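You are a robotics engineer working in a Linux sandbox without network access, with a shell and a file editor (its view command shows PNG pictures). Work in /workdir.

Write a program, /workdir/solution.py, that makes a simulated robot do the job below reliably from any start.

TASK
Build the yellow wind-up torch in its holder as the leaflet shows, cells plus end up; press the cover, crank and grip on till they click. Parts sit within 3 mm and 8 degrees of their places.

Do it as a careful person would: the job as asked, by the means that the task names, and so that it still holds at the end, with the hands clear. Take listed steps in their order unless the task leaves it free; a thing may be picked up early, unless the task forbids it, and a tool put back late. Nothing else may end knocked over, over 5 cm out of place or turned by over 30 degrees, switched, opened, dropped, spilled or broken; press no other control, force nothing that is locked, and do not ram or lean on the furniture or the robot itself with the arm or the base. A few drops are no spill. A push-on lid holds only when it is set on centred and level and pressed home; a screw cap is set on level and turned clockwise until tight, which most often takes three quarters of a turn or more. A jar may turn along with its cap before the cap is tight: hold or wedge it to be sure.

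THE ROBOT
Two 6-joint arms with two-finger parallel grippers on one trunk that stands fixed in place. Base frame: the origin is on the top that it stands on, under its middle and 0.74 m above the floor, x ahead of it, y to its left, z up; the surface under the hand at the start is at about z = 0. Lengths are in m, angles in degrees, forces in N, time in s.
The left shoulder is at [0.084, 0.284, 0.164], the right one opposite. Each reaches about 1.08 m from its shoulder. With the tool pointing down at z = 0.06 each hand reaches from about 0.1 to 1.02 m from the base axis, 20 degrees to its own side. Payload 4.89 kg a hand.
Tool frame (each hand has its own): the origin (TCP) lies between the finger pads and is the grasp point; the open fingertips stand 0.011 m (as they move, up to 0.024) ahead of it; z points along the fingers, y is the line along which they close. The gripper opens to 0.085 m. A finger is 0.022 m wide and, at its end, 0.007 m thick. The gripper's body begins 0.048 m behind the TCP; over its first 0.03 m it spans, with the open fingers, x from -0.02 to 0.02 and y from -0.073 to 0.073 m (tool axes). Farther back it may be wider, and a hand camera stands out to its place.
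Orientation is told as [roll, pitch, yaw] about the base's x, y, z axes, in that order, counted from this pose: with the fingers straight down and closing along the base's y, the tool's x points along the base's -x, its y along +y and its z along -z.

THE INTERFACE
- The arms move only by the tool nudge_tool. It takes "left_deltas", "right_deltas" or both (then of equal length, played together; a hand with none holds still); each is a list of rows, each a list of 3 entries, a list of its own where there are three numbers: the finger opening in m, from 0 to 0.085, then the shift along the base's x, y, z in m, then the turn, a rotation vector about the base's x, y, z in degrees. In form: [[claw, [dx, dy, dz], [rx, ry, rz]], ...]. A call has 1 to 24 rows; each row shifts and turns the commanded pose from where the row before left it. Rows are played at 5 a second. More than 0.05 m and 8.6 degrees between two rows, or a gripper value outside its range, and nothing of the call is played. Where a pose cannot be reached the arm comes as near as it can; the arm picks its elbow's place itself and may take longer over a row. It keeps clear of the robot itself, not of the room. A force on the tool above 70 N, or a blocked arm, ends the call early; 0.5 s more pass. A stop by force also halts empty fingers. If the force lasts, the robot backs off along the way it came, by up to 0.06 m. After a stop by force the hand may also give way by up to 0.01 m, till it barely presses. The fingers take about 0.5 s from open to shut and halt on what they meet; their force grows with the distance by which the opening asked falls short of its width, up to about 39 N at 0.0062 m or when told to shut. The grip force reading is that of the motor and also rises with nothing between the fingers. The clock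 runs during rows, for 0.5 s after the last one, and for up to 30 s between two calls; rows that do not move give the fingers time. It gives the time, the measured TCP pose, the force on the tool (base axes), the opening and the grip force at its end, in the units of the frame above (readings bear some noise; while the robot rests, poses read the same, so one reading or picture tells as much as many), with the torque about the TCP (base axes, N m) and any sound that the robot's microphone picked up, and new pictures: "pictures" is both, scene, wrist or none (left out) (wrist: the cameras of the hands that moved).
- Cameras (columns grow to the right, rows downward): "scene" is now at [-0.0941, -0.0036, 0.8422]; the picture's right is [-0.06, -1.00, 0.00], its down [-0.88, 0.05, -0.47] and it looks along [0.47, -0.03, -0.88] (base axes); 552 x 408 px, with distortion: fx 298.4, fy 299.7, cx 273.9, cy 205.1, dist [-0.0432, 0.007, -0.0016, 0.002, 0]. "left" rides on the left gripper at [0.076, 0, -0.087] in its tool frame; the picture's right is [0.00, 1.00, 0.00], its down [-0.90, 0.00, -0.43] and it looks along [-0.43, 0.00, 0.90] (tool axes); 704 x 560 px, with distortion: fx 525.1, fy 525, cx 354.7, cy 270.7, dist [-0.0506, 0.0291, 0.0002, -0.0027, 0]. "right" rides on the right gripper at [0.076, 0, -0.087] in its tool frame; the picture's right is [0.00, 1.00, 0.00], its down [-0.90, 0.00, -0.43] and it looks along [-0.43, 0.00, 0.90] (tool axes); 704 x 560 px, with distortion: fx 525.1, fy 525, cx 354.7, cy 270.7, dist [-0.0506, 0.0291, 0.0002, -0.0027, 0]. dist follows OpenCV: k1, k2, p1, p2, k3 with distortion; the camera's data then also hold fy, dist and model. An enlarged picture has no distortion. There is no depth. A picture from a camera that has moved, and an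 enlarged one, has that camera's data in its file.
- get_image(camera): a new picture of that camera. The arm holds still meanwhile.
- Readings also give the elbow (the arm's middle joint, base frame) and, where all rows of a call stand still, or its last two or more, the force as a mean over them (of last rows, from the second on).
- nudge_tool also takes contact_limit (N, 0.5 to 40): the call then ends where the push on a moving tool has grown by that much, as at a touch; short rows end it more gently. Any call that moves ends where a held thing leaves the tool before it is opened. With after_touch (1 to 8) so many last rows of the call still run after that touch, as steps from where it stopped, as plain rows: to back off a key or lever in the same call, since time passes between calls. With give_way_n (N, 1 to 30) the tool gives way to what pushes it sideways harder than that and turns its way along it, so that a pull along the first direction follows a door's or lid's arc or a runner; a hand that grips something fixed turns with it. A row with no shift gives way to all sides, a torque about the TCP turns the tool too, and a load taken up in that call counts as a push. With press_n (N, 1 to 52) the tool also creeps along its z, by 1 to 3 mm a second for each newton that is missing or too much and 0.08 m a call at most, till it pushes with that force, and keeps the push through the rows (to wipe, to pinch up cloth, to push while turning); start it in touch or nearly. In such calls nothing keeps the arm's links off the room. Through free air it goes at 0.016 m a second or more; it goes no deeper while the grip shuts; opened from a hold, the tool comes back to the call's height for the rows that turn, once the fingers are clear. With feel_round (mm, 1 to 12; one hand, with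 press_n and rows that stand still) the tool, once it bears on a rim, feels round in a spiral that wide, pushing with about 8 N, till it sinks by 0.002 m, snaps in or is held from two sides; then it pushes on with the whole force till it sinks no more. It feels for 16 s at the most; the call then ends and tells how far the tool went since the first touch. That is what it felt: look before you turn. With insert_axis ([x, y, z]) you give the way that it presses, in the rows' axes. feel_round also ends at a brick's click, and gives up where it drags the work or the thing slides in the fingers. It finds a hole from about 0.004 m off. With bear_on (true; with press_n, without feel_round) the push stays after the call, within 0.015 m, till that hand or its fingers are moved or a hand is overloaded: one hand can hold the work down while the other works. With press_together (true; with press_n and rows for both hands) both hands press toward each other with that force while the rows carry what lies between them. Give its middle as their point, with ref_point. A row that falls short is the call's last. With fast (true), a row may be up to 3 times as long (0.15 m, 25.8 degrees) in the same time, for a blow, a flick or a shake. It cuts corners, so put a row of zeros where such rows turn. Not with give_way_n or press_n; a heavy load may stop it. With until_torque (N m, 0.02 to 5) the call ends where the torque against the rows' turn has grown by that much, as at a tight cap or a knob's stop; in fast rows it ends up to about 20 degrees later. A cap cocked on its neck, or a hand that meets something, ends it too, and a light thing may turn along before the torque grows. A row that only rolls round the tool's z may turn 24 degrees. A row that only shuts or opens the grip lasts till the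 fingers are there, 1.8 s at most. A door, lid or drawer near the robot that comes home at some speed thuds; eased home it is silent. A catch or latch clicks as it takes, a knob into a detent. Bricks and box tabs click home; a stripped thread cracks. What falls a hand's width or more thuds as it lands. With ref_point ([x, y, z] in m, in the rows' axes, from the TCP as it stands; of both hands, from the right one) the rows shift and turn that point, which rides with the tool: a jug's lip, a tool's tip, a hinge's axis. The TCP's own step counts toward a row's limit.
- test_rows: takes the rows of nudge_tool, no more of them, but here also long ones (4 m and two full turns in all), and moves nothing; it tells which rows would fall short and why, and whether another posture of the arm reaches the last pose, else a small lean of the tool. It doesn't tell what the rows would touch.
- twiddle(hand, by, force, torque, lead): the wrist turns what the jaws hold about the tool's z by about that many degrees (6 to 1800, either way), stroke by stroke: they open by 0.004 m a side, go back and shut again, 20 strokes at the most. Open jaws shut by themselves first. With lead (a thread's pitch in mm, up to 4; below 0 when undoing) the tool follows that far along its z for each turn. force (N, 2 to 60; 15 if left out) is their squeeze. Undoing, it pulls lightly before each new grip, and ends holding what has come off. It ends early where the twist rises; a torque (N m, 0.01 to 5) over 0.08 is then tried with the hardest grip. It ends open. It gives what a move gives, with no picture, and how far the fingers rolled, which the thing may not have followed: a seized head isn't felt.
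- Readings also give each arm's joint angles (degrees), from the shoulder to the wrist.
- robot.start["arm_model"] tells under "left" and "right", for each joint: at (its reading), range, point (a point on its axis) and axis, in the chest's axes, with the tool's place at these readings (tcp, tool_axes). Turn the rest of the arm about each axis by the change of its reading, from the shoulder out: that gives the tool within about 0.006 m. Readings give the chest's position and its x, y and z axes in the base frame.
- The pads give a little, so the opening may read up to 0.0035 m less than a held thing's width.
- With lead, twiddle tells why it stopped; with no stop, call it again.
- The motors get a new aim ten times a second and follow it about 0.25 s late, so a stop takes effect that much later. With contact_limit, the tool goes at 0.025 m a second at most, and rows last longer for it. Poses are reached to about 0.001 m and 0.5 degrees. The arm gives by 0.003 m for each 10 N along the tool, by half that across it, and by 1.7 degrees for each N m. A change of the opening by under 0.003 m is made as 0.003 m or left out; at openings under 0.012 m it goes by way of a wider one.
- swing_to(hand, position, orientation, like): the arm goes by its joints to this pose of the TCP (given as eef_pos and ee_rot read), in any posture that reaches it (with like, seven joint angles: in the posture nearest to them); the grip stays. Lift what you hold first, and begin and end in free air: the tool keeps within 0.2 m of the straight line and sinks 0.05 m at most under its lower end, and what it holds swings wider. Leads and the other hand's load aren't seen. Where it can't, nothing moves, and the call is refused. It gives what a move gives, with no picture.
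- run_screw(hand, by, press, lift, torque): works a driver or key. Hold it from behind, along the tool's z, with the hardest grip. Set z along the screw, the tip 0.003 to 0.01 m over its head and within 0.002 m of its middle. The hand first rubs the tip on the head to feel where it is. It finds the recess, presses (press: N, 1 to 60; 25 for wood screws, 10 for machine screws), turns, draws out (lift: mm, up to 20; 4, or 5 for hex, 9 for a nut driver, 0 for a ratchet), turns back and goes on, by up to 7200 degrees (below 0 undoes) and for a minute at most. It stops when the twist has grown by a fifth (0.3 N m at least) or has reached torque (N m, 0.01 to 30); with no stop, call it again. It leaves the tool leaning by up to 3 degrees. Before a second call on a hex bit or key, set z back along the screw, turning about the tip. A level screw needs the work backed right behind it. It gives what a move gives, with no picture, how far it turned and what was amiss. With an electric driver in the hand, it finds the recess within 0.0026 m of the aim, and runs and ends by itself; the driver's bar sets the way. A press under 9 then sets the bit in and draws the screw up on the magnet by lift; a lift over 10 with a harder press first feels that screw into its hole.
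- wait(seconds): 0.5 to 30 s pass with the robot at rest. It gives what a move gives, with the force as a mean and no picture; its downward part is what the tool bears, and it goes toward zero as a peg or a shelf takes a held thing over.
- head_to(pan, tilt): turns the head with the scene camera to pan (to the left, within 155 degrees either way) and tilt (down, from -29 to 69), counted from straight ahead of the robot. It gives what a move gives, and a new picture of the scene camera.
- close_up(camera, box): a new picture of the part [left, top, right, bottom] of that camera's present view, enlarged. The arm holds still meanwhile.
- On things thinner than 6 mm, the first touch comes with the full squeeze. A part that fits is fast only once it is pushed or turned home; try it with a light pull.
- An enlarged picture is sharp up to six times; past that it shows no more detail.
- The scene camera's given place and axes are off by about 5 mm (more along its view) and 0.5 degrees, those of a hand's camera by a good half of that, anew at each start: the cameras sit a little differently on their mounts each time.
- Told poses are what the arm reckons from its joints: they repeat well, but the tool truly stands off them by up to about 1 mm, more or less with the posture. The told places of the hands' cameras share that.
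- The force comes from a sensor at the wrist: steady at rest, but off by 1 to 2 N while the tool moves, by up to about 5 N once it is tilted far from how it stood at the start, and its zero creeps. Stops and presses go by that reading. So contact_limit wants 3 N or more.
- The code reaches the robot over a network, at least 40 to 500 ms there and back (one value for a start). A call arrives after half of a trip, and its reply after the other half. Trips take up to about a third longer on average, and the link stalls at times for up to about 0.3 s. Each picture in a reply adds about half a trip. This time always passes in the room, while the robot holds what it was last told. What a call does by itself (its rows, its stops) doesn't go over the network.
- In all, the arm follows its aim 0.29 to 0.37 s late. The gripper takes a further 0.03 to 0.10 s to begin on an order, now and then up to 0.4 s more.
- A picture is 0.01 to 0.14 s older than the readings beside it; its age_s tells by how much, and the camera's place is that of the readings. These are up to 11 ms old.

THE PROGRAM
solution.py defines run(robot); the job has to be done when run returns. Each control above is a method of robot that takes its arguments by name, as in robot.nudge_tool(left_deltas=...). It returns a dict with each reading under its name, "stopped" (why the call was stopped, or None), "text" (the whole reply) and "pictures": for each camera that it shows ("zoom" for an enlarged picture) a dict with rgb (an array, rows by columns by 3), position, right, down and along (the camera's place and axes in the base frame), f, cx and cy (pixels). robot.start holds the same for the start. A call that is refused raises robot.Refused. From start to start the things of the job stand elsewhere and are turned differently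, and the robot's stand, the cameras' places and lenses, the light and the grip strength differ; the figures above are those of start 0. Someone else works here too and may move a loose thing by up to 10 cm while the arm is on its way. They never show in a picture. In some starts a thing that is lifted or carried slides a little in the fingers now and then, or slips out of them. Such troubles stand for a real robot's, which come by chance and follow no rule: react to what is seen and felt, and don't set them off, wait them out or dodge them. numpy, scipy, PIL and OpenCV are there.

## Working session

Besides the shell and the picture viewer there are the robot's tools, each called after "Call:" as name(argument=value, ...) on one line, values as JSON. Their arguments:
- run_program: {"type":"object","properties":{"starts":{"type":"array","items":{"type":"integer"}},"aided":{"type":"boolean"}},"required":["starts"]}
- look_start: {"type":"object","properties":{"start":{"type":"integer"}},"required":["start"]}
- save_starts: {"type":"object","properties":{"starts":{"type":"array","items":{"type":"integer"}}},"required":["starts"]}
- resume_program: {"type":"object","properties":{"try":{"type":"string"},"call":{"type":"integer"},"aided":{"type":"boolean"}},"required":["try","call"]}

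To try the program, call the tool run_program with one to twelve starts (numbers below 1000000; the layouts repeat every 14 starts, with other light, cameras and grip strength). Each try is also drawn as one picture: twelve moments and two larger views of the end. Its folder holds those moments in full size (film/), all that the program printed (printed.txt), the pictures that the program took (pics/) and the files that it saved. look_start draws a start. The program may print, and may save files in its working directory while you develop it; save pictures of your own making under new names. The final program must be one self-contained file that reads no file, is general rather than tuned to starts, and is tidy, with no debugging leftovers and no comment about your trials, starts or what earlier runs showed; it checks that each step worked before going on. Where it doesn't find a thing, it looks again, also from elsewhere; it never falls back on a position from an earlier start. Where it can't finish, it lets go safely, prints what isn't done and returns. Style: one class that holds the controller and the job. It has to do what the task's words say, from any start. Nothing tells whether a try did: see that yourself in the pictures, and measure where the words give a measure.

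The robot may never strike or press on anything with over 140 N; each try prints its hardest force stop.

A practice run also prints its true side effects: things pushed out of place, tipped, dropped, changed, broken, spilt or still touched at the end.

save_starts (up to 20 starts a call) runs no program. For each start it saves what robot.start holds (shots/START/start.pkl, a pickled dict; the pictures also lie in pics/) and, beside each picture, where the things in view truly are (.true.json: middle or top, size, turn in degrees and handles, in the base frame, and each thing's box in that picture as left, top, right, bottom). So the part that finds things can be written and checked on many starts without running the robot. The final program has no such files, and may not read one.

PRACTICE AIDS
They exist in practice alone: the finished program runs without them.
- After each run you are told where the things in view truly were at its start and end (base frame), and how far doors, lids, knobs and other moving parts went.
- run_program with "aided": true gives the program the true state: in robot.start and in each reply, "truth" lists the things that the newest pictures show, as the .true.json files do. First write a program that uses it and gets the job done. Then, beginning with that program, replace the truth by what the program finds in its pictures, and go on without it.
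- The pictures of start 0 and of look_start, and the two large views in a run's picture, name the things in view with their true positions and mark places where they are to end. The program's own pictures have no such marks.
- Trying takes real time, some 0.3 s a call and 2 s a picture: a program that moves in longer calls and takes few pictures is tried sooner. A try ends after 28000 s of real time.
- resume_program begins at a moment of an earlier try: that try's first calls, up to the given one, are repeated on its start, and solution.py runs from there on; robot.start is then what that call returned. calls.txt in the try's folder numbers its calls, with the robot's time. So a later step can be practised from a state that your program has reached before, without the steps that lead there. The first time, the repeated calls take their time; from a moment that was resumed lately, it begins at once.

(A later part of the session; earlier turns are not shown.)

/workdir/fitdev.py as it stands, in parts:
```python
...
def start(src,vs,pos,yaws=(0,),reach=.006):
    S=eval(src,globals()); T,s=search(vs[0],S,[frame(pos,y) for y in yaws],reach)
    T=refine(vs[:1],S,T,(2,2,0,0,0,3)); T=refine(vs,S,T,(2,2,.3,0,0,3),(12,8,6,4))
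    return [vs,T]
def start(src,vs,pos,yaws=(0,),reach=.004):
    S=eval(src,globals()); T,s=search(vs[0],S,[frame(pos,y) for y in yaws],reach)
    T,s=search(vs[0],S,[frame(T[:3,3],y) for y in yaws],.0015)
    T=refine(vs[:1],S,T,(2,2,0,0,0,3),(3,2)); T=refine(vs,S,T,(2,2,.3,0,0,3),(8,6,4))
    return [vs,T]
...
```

View /workdir/tmp/m203.png

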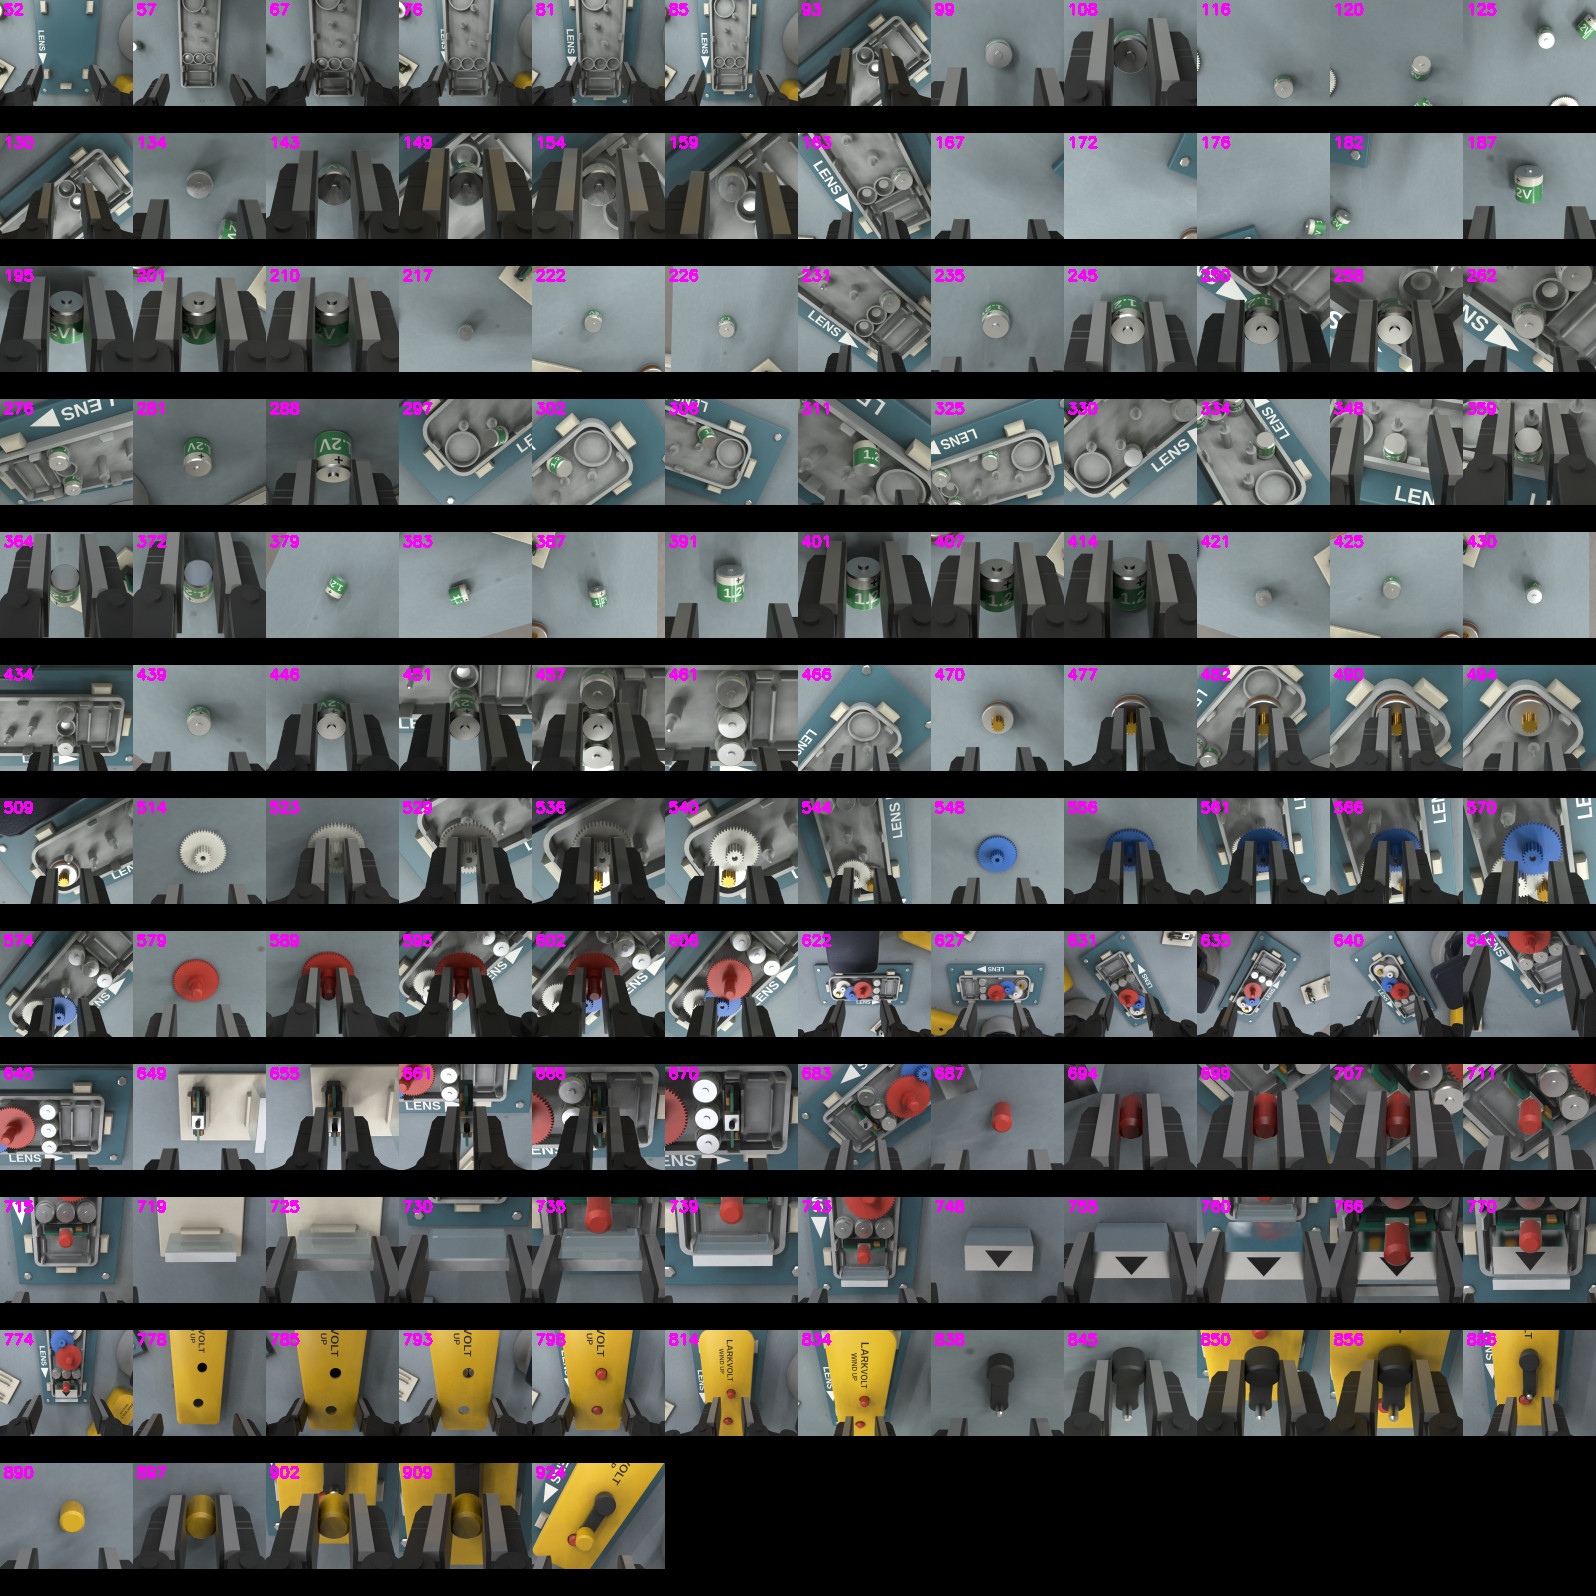

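View /workdir/tmp/m200.png

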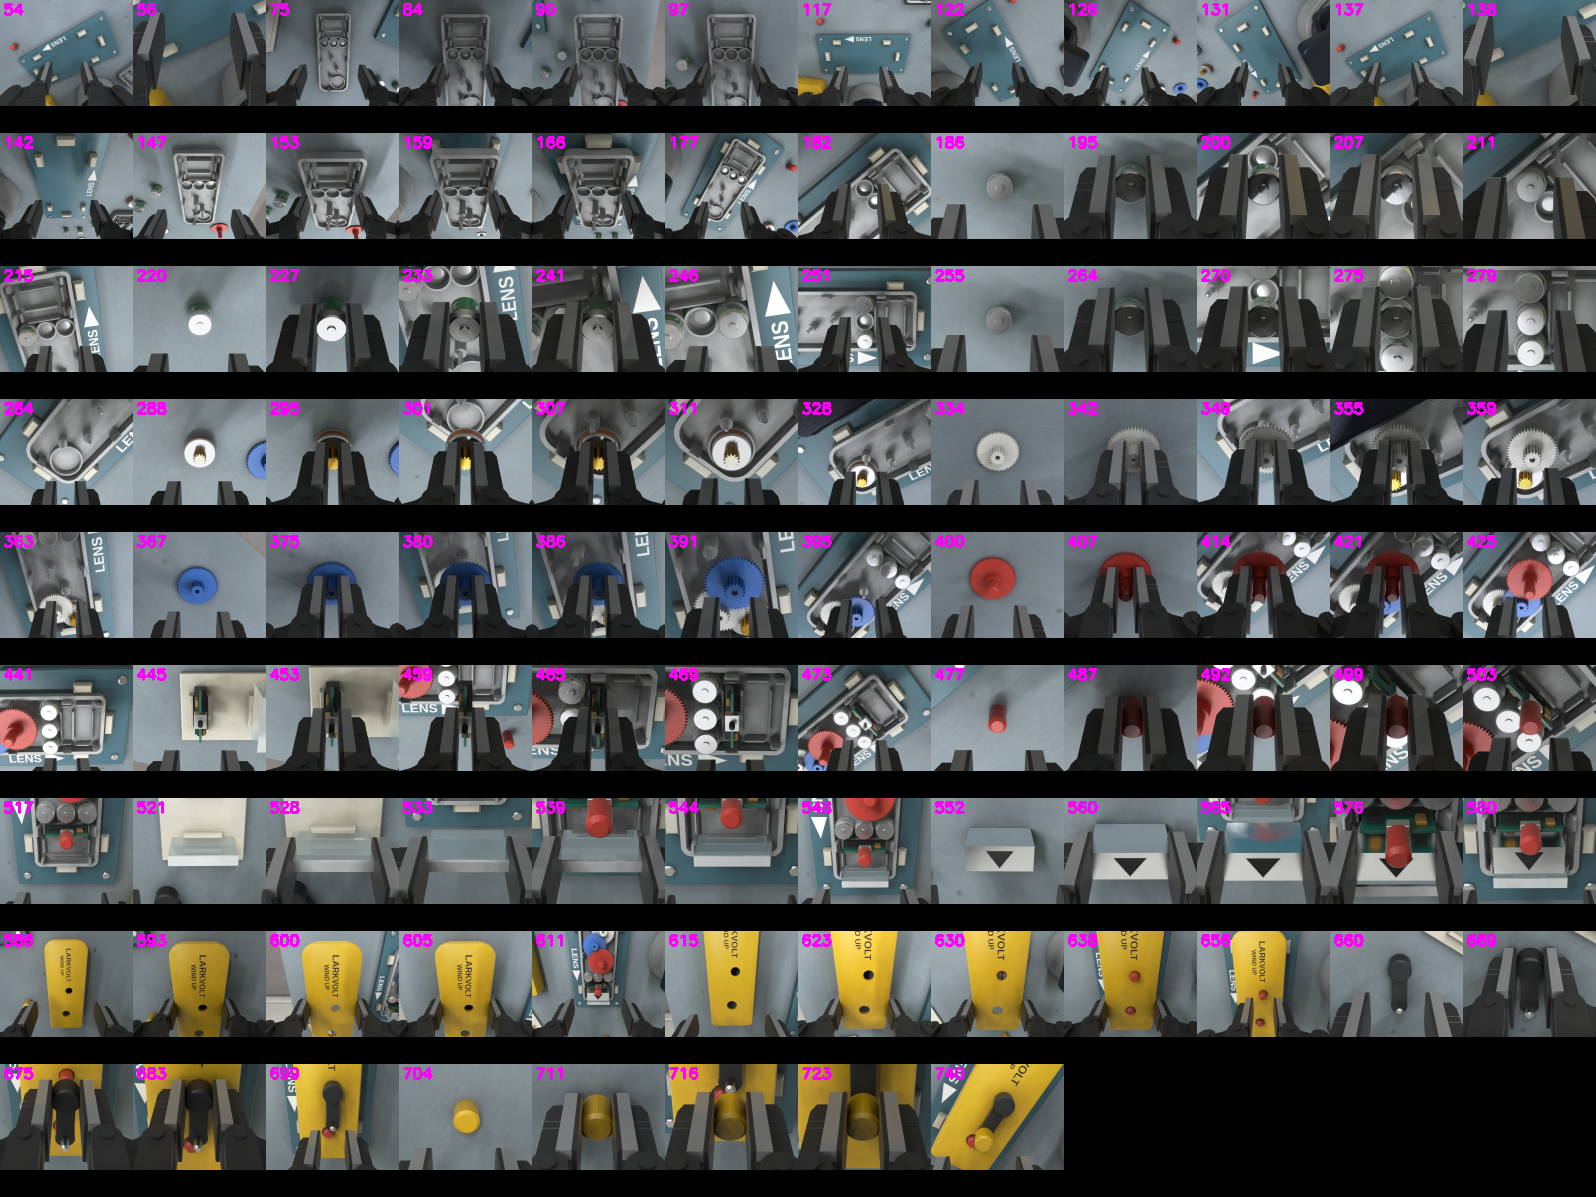

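View /workdir/tmp/m201.png

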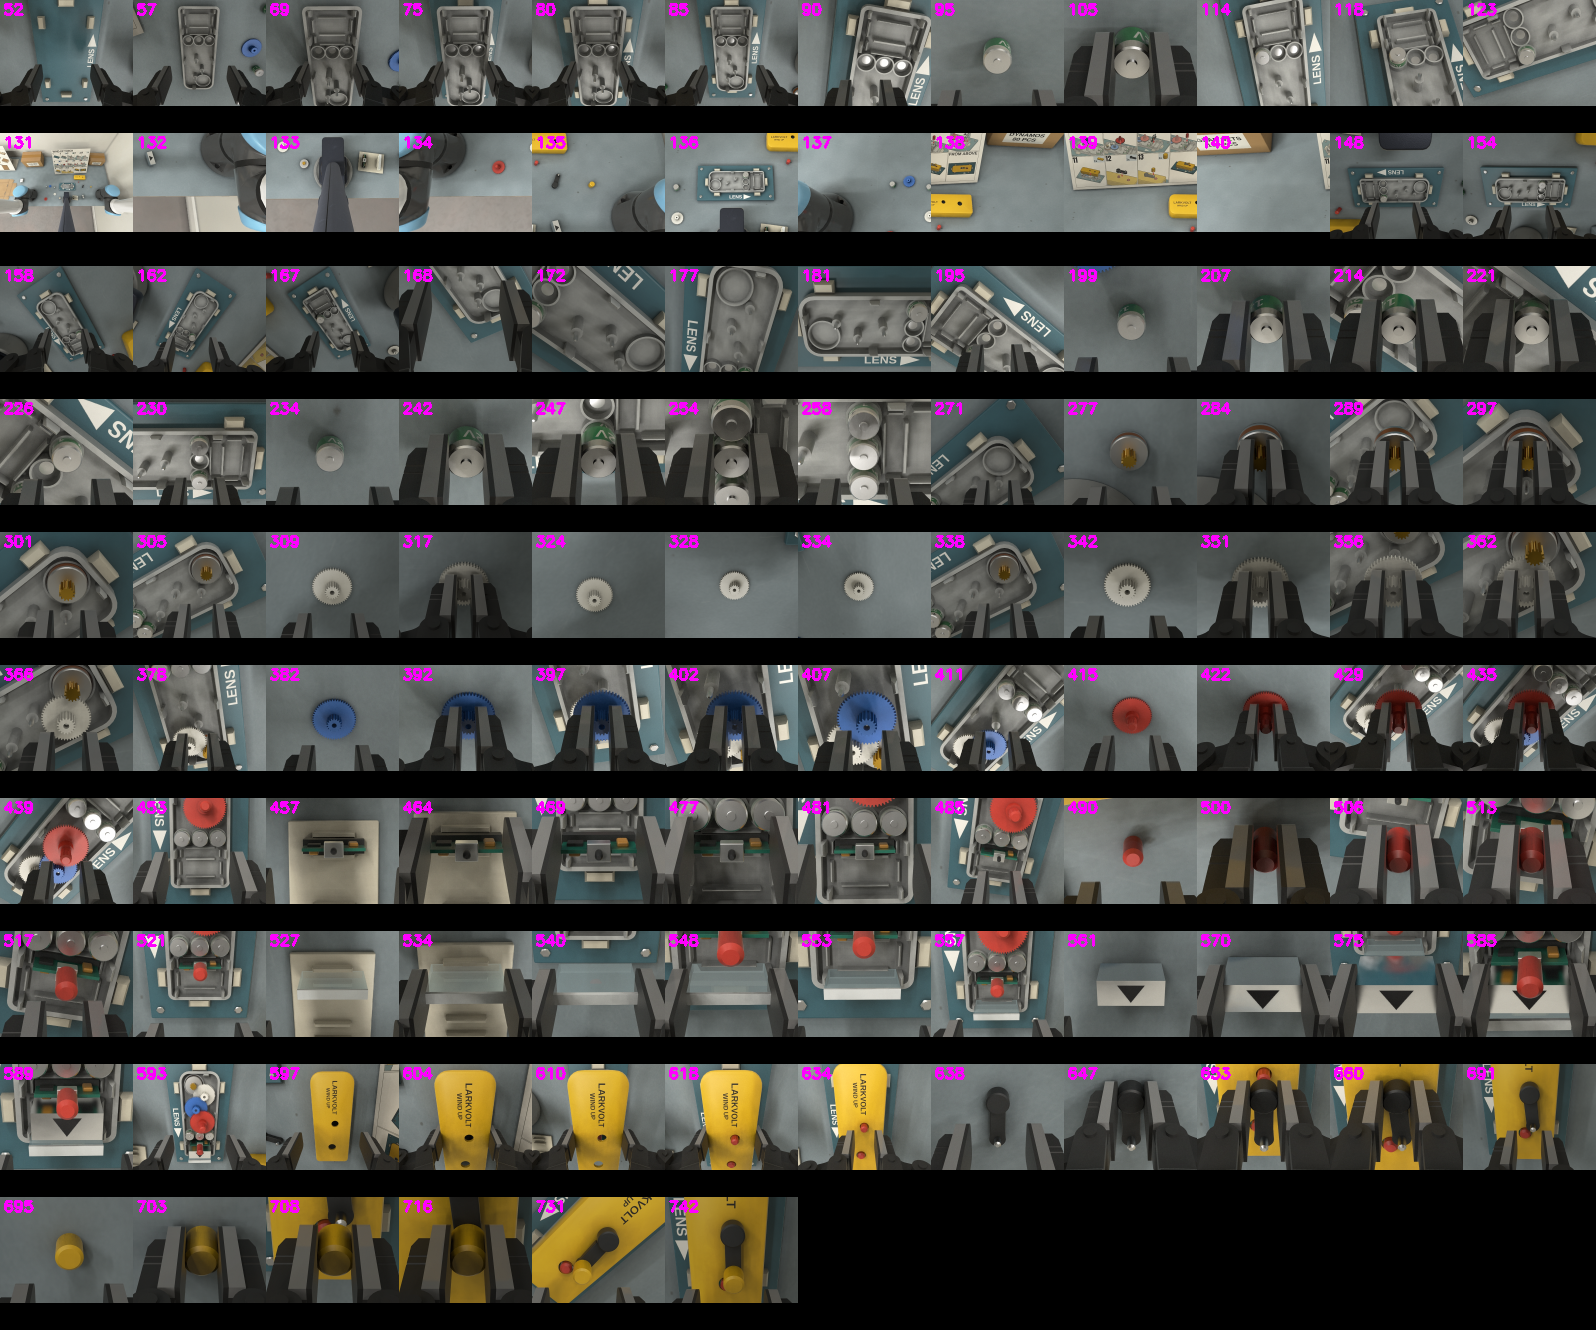

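```bash
cd /workdir && cp solution.py tmp/solution_036.py && cp -r src tmp/src_036 && python - <<'E'
import ast,collections,re
s=open('solution.py').read(); T=ast.parse(s)
loads=collections.Counter()
for n in ast.walk(T):
    if isinstance(n,ast.Name) and isinstance(n.ctx,ast.Load): loads[n.id]+=1
    if isinstance(n,ast.Attribute) and isinstance(n.ctx,ast.Load): loads[n.attr]+=1
for n in ast.walk(T):
    if isinstance(n,(ast.FunctionDef,ast.ClassDef)) and not loads[n.name]: print('unused def',n.name)
    if isinstance(n,ast.Attribute) and isinstance(n.ctx,ast.Store) and not loads[n.attr]: print('unused attr',n.attr)
    if isinstance(n,ast.Call) and getattr(n.func,'id','')=='SimpleNamespace':
        for k in n.keywords:
            if not loads[k.arg]: print('unused field',k.arg,n.lineno)
for n in T.body:
    if isinstance(n,ast.Assign):
        for m in ast.walk(n):
            if isinstance(m,ast.Name) and isinstance(m.ctx,ast.Store) and not loads[m.id]: print('unused global',m.id)
    if isinstance(n,(ast.Import,ast.ImportFrom)):
        for a in n.names:
            if not loads[a.asname or a.name]: print('unused import',a.name)
for f in ast.walk(T):
    if isinstance(f,ast.FunctionDef):
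        L={m.id for m in ast.walk(f) if isinstance(m,ast.Name) and isinstance(m.ctx,ast.Load)}
        S={m.id for m in ast.walk(f) if isinstance(m,ast.Name) and isinstance(m.ctx,ast.Store)}|{a.arg for a in f.args.args}
        u=S-L-{'_','self'}
        if u: print('unused local',f.name,u)
print('classes',[n.name for n in ast.walk(T) if isinstance(n,ast.ClassDef)])
print('longest lines',sorted(((len(l),i+1) for i,l in enumerate(s.splitlines())),reverse=True)[:8], sum(len(l)>130 for l in s.splitlines()))
print('triple blanks',[s[:m.start()].count('\n') for m in re.finditer(r'\n\n\n\n|\n\n\n    [#d]',s)])
E
grep -n "print(\|open(\|import \|truth\|pickle" solution.py; grep -n "#" solution.py | cut -c1-170
```

```text
unused def __init__
classes ['TorchBuilder']
longest lines [(144, 497), (141, 1126), (138, 2161), (138, 1327), (136, 2069), (136, 1962), (136, 496), (134, 1694)] 11
triple blanks [1549]
6:import itertools
7:from types import SimpleNamespace
9:import cv2
10:import numpy as np
11:from scipy import ndimage
12:from scipy.optimize import least_squares
13:from scipy.spatial import ConvexHull, cKDTree
14:from scipy.spatial.transform import Rotation
2250:        print("The crank may not point straight at the lens end.")
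2270:                print(f"Stopped: {trouble}.")
2272:        print(f"Not fitted: {', '.join(missing)}." if missing else "The torch is built.")
65:# The arms. The right one is described; the left one is its mirror image. A "state" of an arm is
66:# (x, y, z of the TCP, pitch of the last link, fifth joint, sixth joint): it fixes the posture too.
79:# Joint waypoints from the parked pose down to the middle of the table: wrist outward, wrist flipped.
265:# Shapes, given in mm. Each is a mesh: its edges (two ends and the two faces' normals) and triangles.
355:# A finger's pad, carrier and knuckle: half width, inner and outer face from the pad's face, height over
356:# the tip, and how the outer face slopes from there.
383:# What the gripper hides from its own camera at the viewing opening.
389:# The things of the job. Each one's frame has its origin on its underside and x toward the lens end.
394:# Tints: brightness, redness and blueness beside the table's, and how much each of them varies.
547:# What stands in the scene camera's way, and the lower part of the leaflet, which leans back along its x.
559:# Fitting shapes to pictures by their edges. A spread tells how freely a pose may shift along and turn about
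560:# the base's axes (mm, then degrees).
861:# Finding things anywhere on the table.
983:# Finding a part in any attitude, from several views by a hand's camera.
1155:# Taking hold of a part however it lies, and setting it down nearer to upright.
1283:    # Readings
1305:    # Planning
1430:    # Moving
1553:    # Seeing with the scene camera
1604:    # Seeing with the hands' cameras
1792:    # Choosing how to hold a part
1973:    # Handling a part
2177:    # The job
```

```bash
cd /workdir && cat src/47_hunt.py src/50_grasps.py
```

```text
# Finding a part in any attitude, from several views by a hand's camera.

def middle_of(entry):
    return (entry.low + entry.high) / 2


def size_of(entry):
    return np.linalg.norm(entry.high - entry.low)


def lattice(*axes):
    return np.stack(np.meshgrid(*axes, indexing="ij"), axis=-1)


def open_table(view, triangles):
    """The pixels whose line of sight meets none of some triangles before it comes to the table."""
    rows, columns = view.rgb.shape[:2]
    pixels = lattice(np.linspace(0, rows, rows // 6), np.linspace(0, columns, columns // 6))[..., ::-1]
    rays = np.dstack([(pixels - view.centre) / view.focal, np.ones(pixels.shape[:2])]) @ view.camera[:3, :3].T
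    points = view.camera[:3, 3] + rays * (view.camera[2, 3] + 2 * MM) / np.maximum(-rays[..., 2:], 0.1)
    seen = unhidden(view.camera[:3, 3], points.reshape(-1, 3), triangles).reshape(pixels.shape[:2])
    return cv2.resize(cv2.erode(np.uint8(seen), np.ones((3, 3))), (columns, rows)) > 0


def familiar(view, known):
    """For each direction, the pixels near which some known things have an edge."""
    marked = np.zeros((DIRECTIONS, *view.rgb.shape[:2]), bool)
    for name, pose in known.items():
        marks = edge_marks(view, KINDS[name].rough, pose, 4000)
        marked[map_cells(project(view, apply(pose, marks.points)), marks.normals)] = True
    return ndimage.maximum_filter(marked, (3, 5, 5), mode="wrap")


def strangeness(view, entry, known, loose, old_edges):
    """How much each pixel looks like an edge of a part and not of anything known, and which pixels tell."""
    clear = open_table(view, view.hidden[0]) & (view.rgb.max(axis=2) > 0)
    view.free = open_table(view, np.concatenate(view.hidden))
    view.free |= view.free.mean() < 0.02
    cue = (edge_maps(view) * ~ndimage.maximum_filter(familiar(view, known) | old_edges, (5, 1, 1), mode="wrap")).max(axis=0)
    cue = cv2.dilate(cue, np.ones((3, 3))) ** 3 * (0.2 + 0.8 * likeness(tints_of(view), entry) ** 0.4)
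    for pose, shape in [(known["holder"], HOLDER_MARKS), *((known[name], KINDS[name].rough) for name in loose)]:
        cue *= 1 - 0.9 * silhouette(view, apply(pose, shape.triangles), 2 * MM)
    return np.float32(cue * clear), np.float32(clear)


def likely_places(views, entry, low, high, known, loose, old_edges=False):
    """The places between two corners of the table at which all views show something strange; the likeliest first."""
    size, step = size_of(entry), 0.003
    places = lattice(np.arange(low[0], high[0], step), np.arange(low[1], high[1], step), np.arange(0.004, 0.065, step))
    tops = np.zeros(places.shape[:2])
    for name, pose in known.items():
        points = apply(pose, KINDS[name].cloud)
        cells = np.rint((points[:, :2] - low[:2]) / step).astype(int)
        inside = ((cells >= 0) & (cells < tops.shape)).all(axis=1)
        np.maximum.at(tops, tuple(cells[inside].T), points[inside, 2])
    tops = ndimage.maximum_filter(tops, int(size / 2 / step) | 1)
    total = weight = 0
    for view in views:
        middle = frame(places.mean(axis=(0, 1, 2)))
        view = coarsened(view, middle, 0.55)
        pixels = project(view, places).reshape(len(places), -1, 2)
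        cue, clear = (sample(cv2.GaussianBlur(image, (0, 0), size / 5 / pixel_size(view, middle[:3, 3])), pixels)
                      for image in strangeness(view, entry, known, loose, old_edges))
        total, weight = total + clear * np.log(cue / (clear + 0.01) + 0.004), weight + clear
    cues = np.exp((total - 3) / (weight + 0.6)).reshape(places.shape[:3])
    cues *= places[..., 2] < tops[..., None] + min(size / 2.5, 0.02)
    peaks = [tuple(peak) for peak in summits(cues, int(size / step) | 1)[:6]]
    if DEBUG: DEBUG.append([(places[peak], cues[peak]) for peak in peaks])
    return [places[peak] for peak in peaks[:4] if cues[peak] > max(0.01, cues[peaks[0]] / 4)]


def attitudes(entry):
    """All attitudes of a small part; those of a large one that is nearly upright, on its side or overturned."""
    step, turn, limit = (7, 5, 28) if entry.large else (15, 15, 180) if entry.period else (10, 10, 180)
    for yaw, roll in itertools.product(range(0, 360 * entry.large, turn), range(40, 321, 10)):
        yield frame(yaw=yaw, roll=roll)
    for tilt in range(0, limit + 1, step):
        for yaw in np.linspace(0, 360, max(1, round(360 / step * np.sin(np.radians(tilt)))), endpoint=False):
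            yield from turned(frame(yaw=yaw, pitch=tilt), range(0, entry.period or 1, turn))


def rough_fits(views, entry, poses, grain, known, others, span=14):
    """Some poses of a part, each shifted to where it best suits all views; (pose, score), the best first."""
    shape, place = entry.rough, apply(poses[0], middle_of(entry))
    shifts = lattice(*[grain * np.arange(-10, 11)] * 3).reshape(-1, 3)
    shifts = shifts[np.linalg.norm(shifts, axis=1) < 10.5 * grain]
    tops = others.data[others.query_ball_point(place, size_of(entry)), 2].max(initial=0)
    floors = np.array([apply(pose, entry.cloud)[:, 2].min() for pose in poses], np.float32)[:, None] + np.float32(shifts[:, 2])
    totals = np.float32(-9) * ((floors < -1.5 * grain) | (floors > tops + 2 * grain))
    for view in views:
        view = coarsened(view, frame(place), grain / MM)
        maps = ndimage.gaussian_filter(edge_maps(view) * np.float32(1 - 0.7 * familiar(view, known)), 0.7, mode="wrap")
        windows = np.lib.stride_tricks.sliding_window_view(
            np.pad(maps, ((0, 0), (span, span), (span, span))), (2 * span + 1,) * 2, axis=(1, 2))
        columns, rows = np.rint(project(view, place + shifts) - project(view, place)).astype(int).clip(-span, span).T + span
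        view.hidden, outlooks = [], {}
        for total, pose in zip(totals, poses):
            side = tuple(np.rint(4 * unit(view.camera[:3, 3] - place) @ pose[:3, :3]))
            if side not in outlooks:
                outlooks[side] = edge_marks(view, shape, pose, 200)
            marks = outlooks[side]
            pixels = project(view, apply(pose, marks.points)).clip(0, np.array(view.rgb.shape[1::-1]) - 1)
            normals = np.diff(project(view, apply(pose, shape.edges[marks.index, :2])), axis=1)[:, 0, ::-1] * (1, -1)
            scores = np.tensordot(marks.weights, windows[map_cells(pixels, normals)], 1)
            total += scores[rows, columns] / (marks.weights.sum() + 10)
    return sorted(((moved(pose, shifts[total.argmax()]), total.max()) for pose, total in zip(poses, totals)),
                  key=lambda fit: -fit[1])


def can_lie(entry, pose, others, triangles):
    """Tells whether a part would rest on something there, without being sunk into the table or into other things."""
    points = apply(pose, entry.cloud[::len(entry.cloud) // 200 + 1])
    lowest, nearest = points[:, 2].min(), others.query(points, distance_upper_bound=0.01)[0].min()
    return (lowest > -2.5 * MM and min(lowest, nearest - MM) < 3.5 * MM
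            and unhidden(pose[:3, 3] + UP, points + 2 * MM * UP, triangles).mean() > 0.85)


def evidence(views, shape, pose, play):
    """The length of a shape's edges that are borne out by edges of nothing else, and of all those in view.
    Each view may put the shape off by play (m)."""
    hits = total = 1e-9
    for view in views:
        own = refine([view], shape, search(view, shape, [pose], play)[0], (0.3,) * 6, (3,)) if play else pose
        marks = edge_marks(view, shape, own)
        if len(marks.points):
            found = edge_offsets(view, marks, own, 3)
            fresh = 1 - 0.7 * view.familiar[map_cells(project(view, found.points), marks.normals)]
            lengths = marks.weights * marks.spacing * pixel_size(view, pose[:3, 3])
            hits += lengths @ (fresh * found.clarity * np.exp(-(found.offsets / 1.5) ** 2))
            total += lengths @ (0.5 + fresh / 2)
    return hits, total


def make_out(views, entry, place, known):
    """The pose of a part that lies in any attitude near a place among some known things, and how well it fits."""
    others = cKDTree(np.vstack([apply(pose, KINDS[name].cloud) for name, pose in known.items()]))
    triangles = np.concatenate([apply(pose, KINDS[name].rough.triangles) for name, pose in known.items()])
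    coarse = min(size_of(entry) / 30, 2.4 * MM)
    centred = frame(-middle_of(entry))
    fits = rough_fits(views, entry, [frame(place) @ attitude @ centred for attitude in attitudes(entry)], coarse, known, others)
    for count, grain in ((60, 0.6 * coarse), (20, coarse / 3), (6, 0.22 * MM)):
        if count == 20:
            angles = np.arange(-2, 3) * np.degrees(1.5 * coarse / size_of(entry))
            sways = [inverse(centred) @ frame((0, 0, 0), *turn) @ centred
                     for turn in itertools.product(angles if entry.period else [0], 2 * angles[1:-1] if entry.large else angles, 2 * angles)]
            sways += [frame((x * MM, 0, 0), yaw) for x in range(-48, 49, 16) for yaw in (0, 180) if entry.large]
            poses = [pose @ sway for pose in distinct(entry, fits, 5, 3 * coarse) for sway in sways]
            fits = fits[:8] + rough_fits(views, entry, poses, 0.4 * coarse, known, others)
        level, last = [coarsened(view, frame(place), grain / MM) for view in views], count == 6
        for view in level:
            view.familiar = familiar(view, known)
        poses, fits, shape = distinct(entry, fits, count, 4 * grain), [], entry.shape if last else entry.rough
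        if last and entry.teeth:
            poses = [phase for pose in poses[:4] for phase in turned(pose, np.arange(4) * 90 / entry.teeth)]
        for pose in poses:
            pose = refine(level, shape, pose, np.repeat([5 * grain / MM, 8], 3), (4, 3, 2))
            hits, length = evidence(level, shape, pose, 1.2 * MM * last)
            share = hits / max(length, 6 * size_of(entry)) * (1 if can_lie(entry, pose, others, triangles) else 0.5)
            fits.append((pose, share, length))
        fits = [fit[:2] for fit in sorted(fits, key=lambda fit: -fit[1] * fit[2] ** 0.4)]
        if DEBUG: DEBUG.append(fits[:6])
    return fits[0]


def tidied(entry, pose):
    """A part that is as good as upright or on a floor is taken to be so, and a round one to have its y level."""
    if tilt_of(pose) < 2.5:
        pose = frame(pose[:3, 3], yaw_of(pose) * bool(entry.period))
    elif not entry.period:
        pose = frame(pose[:3, 3], np.degrees(np.arctan2(pose[1, 2], pose[0, 2])), tilt_of(pose))
    lowest = apply(pose, entry.cloud)[:, 2].min()
    gap = min((lowest - floor for floor in FLOORS), key=abs)
    return moved(pose, -gap * UP) if abs(gap) < 1.2 * MM or lowest < 0 else pose

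# Taking hold of a part however it lies, and setting it down nearer to upright.

PITCHES = np.arange(-90, 91, 3)
UPS = circle(1, 360)[:, ::-1] * (-1, 1)
BODY = np.vstack([hand_spheres(0.04)[:3, :4], (0, 0, 0.1, 0.042), (0, 0, 0.26, 0.046)])
BODY_DEPTHS = (BODY[:, 3:] + 0.005 - BODY[:, :3:2] @ UPS[PITCHES].T).max(axis=0)


def resting_pitches(outline):
    """For each whole degree of pitch about y, the pitch to which a body with an outline about its centre rolls."""
    heights = -(outline @ UPS.T).min(axis=0)
    following = (np.arange(360) + np.argmin([np.roll(heights, 1), heights - 1e-9, np.roll(heights, -1)], axis=0) - 1) % 360
    for _ in range(8):
        following = following[following]
    return following


def settings(entry, in_hand, width):
    """For each pitch of the hand at which a held part may be let go on the table: how far from upright it will
    then lie (a long part on its flank counts double), how risky that is, and from what height it has to fall."""
    points = apply(in_hand, entry.cloud)[:, ::2]
    outline = points[cv2.convexHull(np.float32(points), returnPoints=False).ravel()]
    rests = resting_pitches(outline - points.mean(axis=0))
    tilts = np.degrees(np.arccos(np.clip(UPS[rests] @ in_hand[::2, 2], -1, 1)))
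    tilts = tilts * (tilts > UPRIGHT) + 90 * entry.large * np.abs(UPS[rests] @ in_hand[::2, 1])
    tilts = np.mean([tilts[PITCHES + error] for error in (-8, -4, 0, 4, 8)], axis=0)
    lowest, tips = [(corners @ UPS[PITCHES].T).min(axis=0) for corners in (outline, fingertips(width, width)[:, ::2])]
    falls = lowest - np.minimum(tips, -BODY_DEPTHS)
    risks = np.abs(wrapped(rests[PITCHES] - PITCHES)) / 8 + np.abs(PITCHES - 8) / 30 + 3 * np.logaddexp(0, falls / MM + 1)
    return tilts, risks, falls.clip(0)


def pinch_at(points):
    """For a part's points in the frame of a hand, the middle and the width of what the pads would close on and
    how far inside their rims they would touch it; None unless that is a pair of faces opposite each other."""
    inside = np.min([0.011 - np.abs(points[:, 0]), points[:, 2], 0.033 - points[:, 2]], axis=0)
    under, near = inside > 0, points[inside > -2 * MM, 1]
    if not under.any() or points[:, 2].max() > 0.03:
        return None
    ends = points[under, 1].min(), points[under, 1].max()
    faces = [under & (np.abs(points[:, 1] - end) < 0.4 * MM) for end in ends]
    patch = (np.minimum(*(points[face, ::2].max(axis=0) for face in faces))
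             - np.maximum(*(points[face, ::2].min(axis=0) for face in faces)))
    depth = min(inside[face].mean() for face in faces)
    if not 4 * MM < np.ptp(ends) > np.ptp(near) - 1.2 * MM or patch.min() < 0 or patch.max() < 2.2 * MM or depth < 0.6 * MM:
        return None
    return np.mean(ends), np.ptp(ends), min(depth, patch.max() / 2)


def pinches(entry, pose, others, random, count):
    """Poses of the hand, drawn by chance, that pinch a part in any attitude among the points of other things;
    each with the width held, how firmly, and the fingers' gap from those things."""
    points = apply(pose, cloud_of(entry.rough, MM * (1 + entry.large)))
    others = others[(cKDTree(points).query(others, distance_upper_bound=0.04)[0] < 1) & (others[:, 2] > points[:, 2].min() - 0.01)]
    steps = 4 if entry.period else 24
    axes = np.vstack([np.column_stack([circle(1, steps), np.zeros(steps)]), UP, -UP]) @ pose[:3, :3].T
    axes = axes[(np.abs(axes[:, 2]) < 0.8) & (np.ptp(points @ axes.T, axis=0) < FULL_OPENING - TAKING_PLAY)]
    chances = np.exp(-10 * axes[:, 2] ** 2)
    for axis in random.choice(axes, count, p=chances / chances.sum()) if len(axes) else ():
        hand, level = np.eye(4), unit(np.cross(axis, UP))
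        hand[:3, :3] = np.column_stack([level, axis, np.cross(level, axis)])
        hand = hand @ frame(pitch=random.choice([random.uniform(-48, 66), random.normal(0, 5)], p=(0.85, 0.15)))
        local, around = points @ hand[:3, :3], others @ hand[:3, :3]
        spot = (random.choice(local) + random.uniform((-0.012, 0, -0.016), (0.012, 0, 0))) * (1, 0, 1)
        for _ in range(4):
            found = pinch_at(local - spot)
            if not found:
                break
            middle, width, depth = found
            centre = spot + (0, middle, tip_depth(width))
            floor = apply(hand, fingertips(width, width + TIGHT_PLAY) + centre)[:, 2].min()
            gap = finger_distances(around - centre, width, width + TIGHT_PLAY).min(initial=floor + MM)
            lack = max(0.6 * MM - gap, 0.8 * MM - floor)
            if lack <= 0:
                yield hand @ frame(centre), width, depth, gap
                break
            spot[2] += lack / hand[2, 2] + random.uniform(0, 1.5 * MM)


def free_shifts(entry, pose, others, random):
    """Level shifts for which a part has room among the points of other things; first those that let it be pinched."""
    points = apply(pose, entry.cloud)
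    hull, shifts = ConvexHull(points).equations, []
    walls = others[cKDTree(points).query(others, distance_upper_bound=0.02)[0] < 1]
    for way in np.column_stack([circle(3 * MM, 16), np.zeros(16)]):
        sunk = [(((walls - step * way) @ hull[:, :3].T + hull[:, 3]).max(axis=1) < -1.2 * MM).sum() for step in range(7)]
        shifts += [step * way for step in (1, 2, 4, 6) if max(sunk[:step + 1]) <= sunk[0]]
    outward = unit((0.25, 0, 0) - pose[:3, 3])
    return sorted(shifts, key=lambda shift: random.random() - shift @ outward / 0.02
                  - len(list(itertools.islice(pinches(entry, moved(pose, shift), others, random, 300), 4))))


def touch_risks(gaps):
    return np.where(gaps > 0.3 * MM, 12 * np.exp(-np.abs(gaps) / (1.2 * MM)), np.inf)


def extent(entry, pose):
    points = apply(pose, entry.cloud)
    return points.min(axis=0), points.max(axis=0)


def grounded(entry, attitude):
    """The pose in which a part with an attitude touches the table, with its middle over the origin."""
    low, high = extent(entry, attitude)
    return moved(attitude, -np.append((low + high)[:2] / 2, low[2]))
```

```bash
cd /workdir && awk 'length>130 {print NR": "$0}' solution.py; sed -n 1545,1554p solution.py; tail -5 src/60_motion.py | cat -A | cut -c1-60; head -3 src/70_seeing.py | cat -A | cut -c1-60
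```

```text
496:         shape=shape, rough=rough, afar=afar or rough, tints=np.array(tints), cloud=cloud, low=cloud.min(axis=0), high=cloud.max(axis=0),
497:         large=cloud[:, 0].max() > 0.05, period=period, teeth=teeth, host=host, seat=frame(MM * np.array(seat)), entry=entry * MM, clicks=clicks,
1126:                      for turn in itertools.product(angles if entry.period else [0], 2 * angles[1:-1] if entry.large else angles, 2 * angles)]
1208:     others = others[(cKDTree(points).query(others, distance_upper_bound=0.04)[0] < 1) & (others[:, 2] > points[:, 2].min() - 0.01)]
1327:             return np.concatenate([self.clearance(hand, share, obstacles, low, spheres, reaching) for share in np.array_split(states, 2)])
1685:         costs = {arm: self.arm_costs(name, *arm, [[pose] for pose in poses], 0.05) + np.tile((0, 0, 2, 3, 2, 2), 18) for arm in ARMS}
1694:             apart = np.min([np.linalg.norm(eyes - view.camera[:3, 3], axis=1) for view in views] + [np.full(len(eyes), 0.16)], axis=0)
1962:                                                play=play, flat=flat, start=start, grasp=inverse(start) @ hand, goal=None, seating=False)
2069:                     if gap < np.clip(guide - 3 * MM, 2 * MM, 5.5 * MM) and np.hypot(x, y) < 2 * MM or gap < 6 * MM and not plan.seating:
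2159:         hands = [frame(top, yaw) @ frame((x * MM, y * MM, 0)) for yaw in range(0, 360, 15) for x in (0, -8, 8) for y in (0, -5, 5)]
2161:             gaps = np.min([self.finger_gaps(name, [moved(hand, share * shift) for hand in hands], 0, 0) for share in (0, 0.5, 1)], axis=0)
    def rise(self, height, step=0.02):
        return self.move(moved(self.pose(), height * UP), step)

    def set_fingers(self, opening):
        self.opening[self.hand] = min(opening, FULL_OPENING)
        self.nudge([STILL] * 3)


    # Seeing with the scene camera

$
    def set_fingers(self, opening):$
        self.opening[self.hand] = min(opening, FULL_OPENING)
        self.nudge([STILL] * 3)$
$
$
    # Seeing with the scene camera$
$
```

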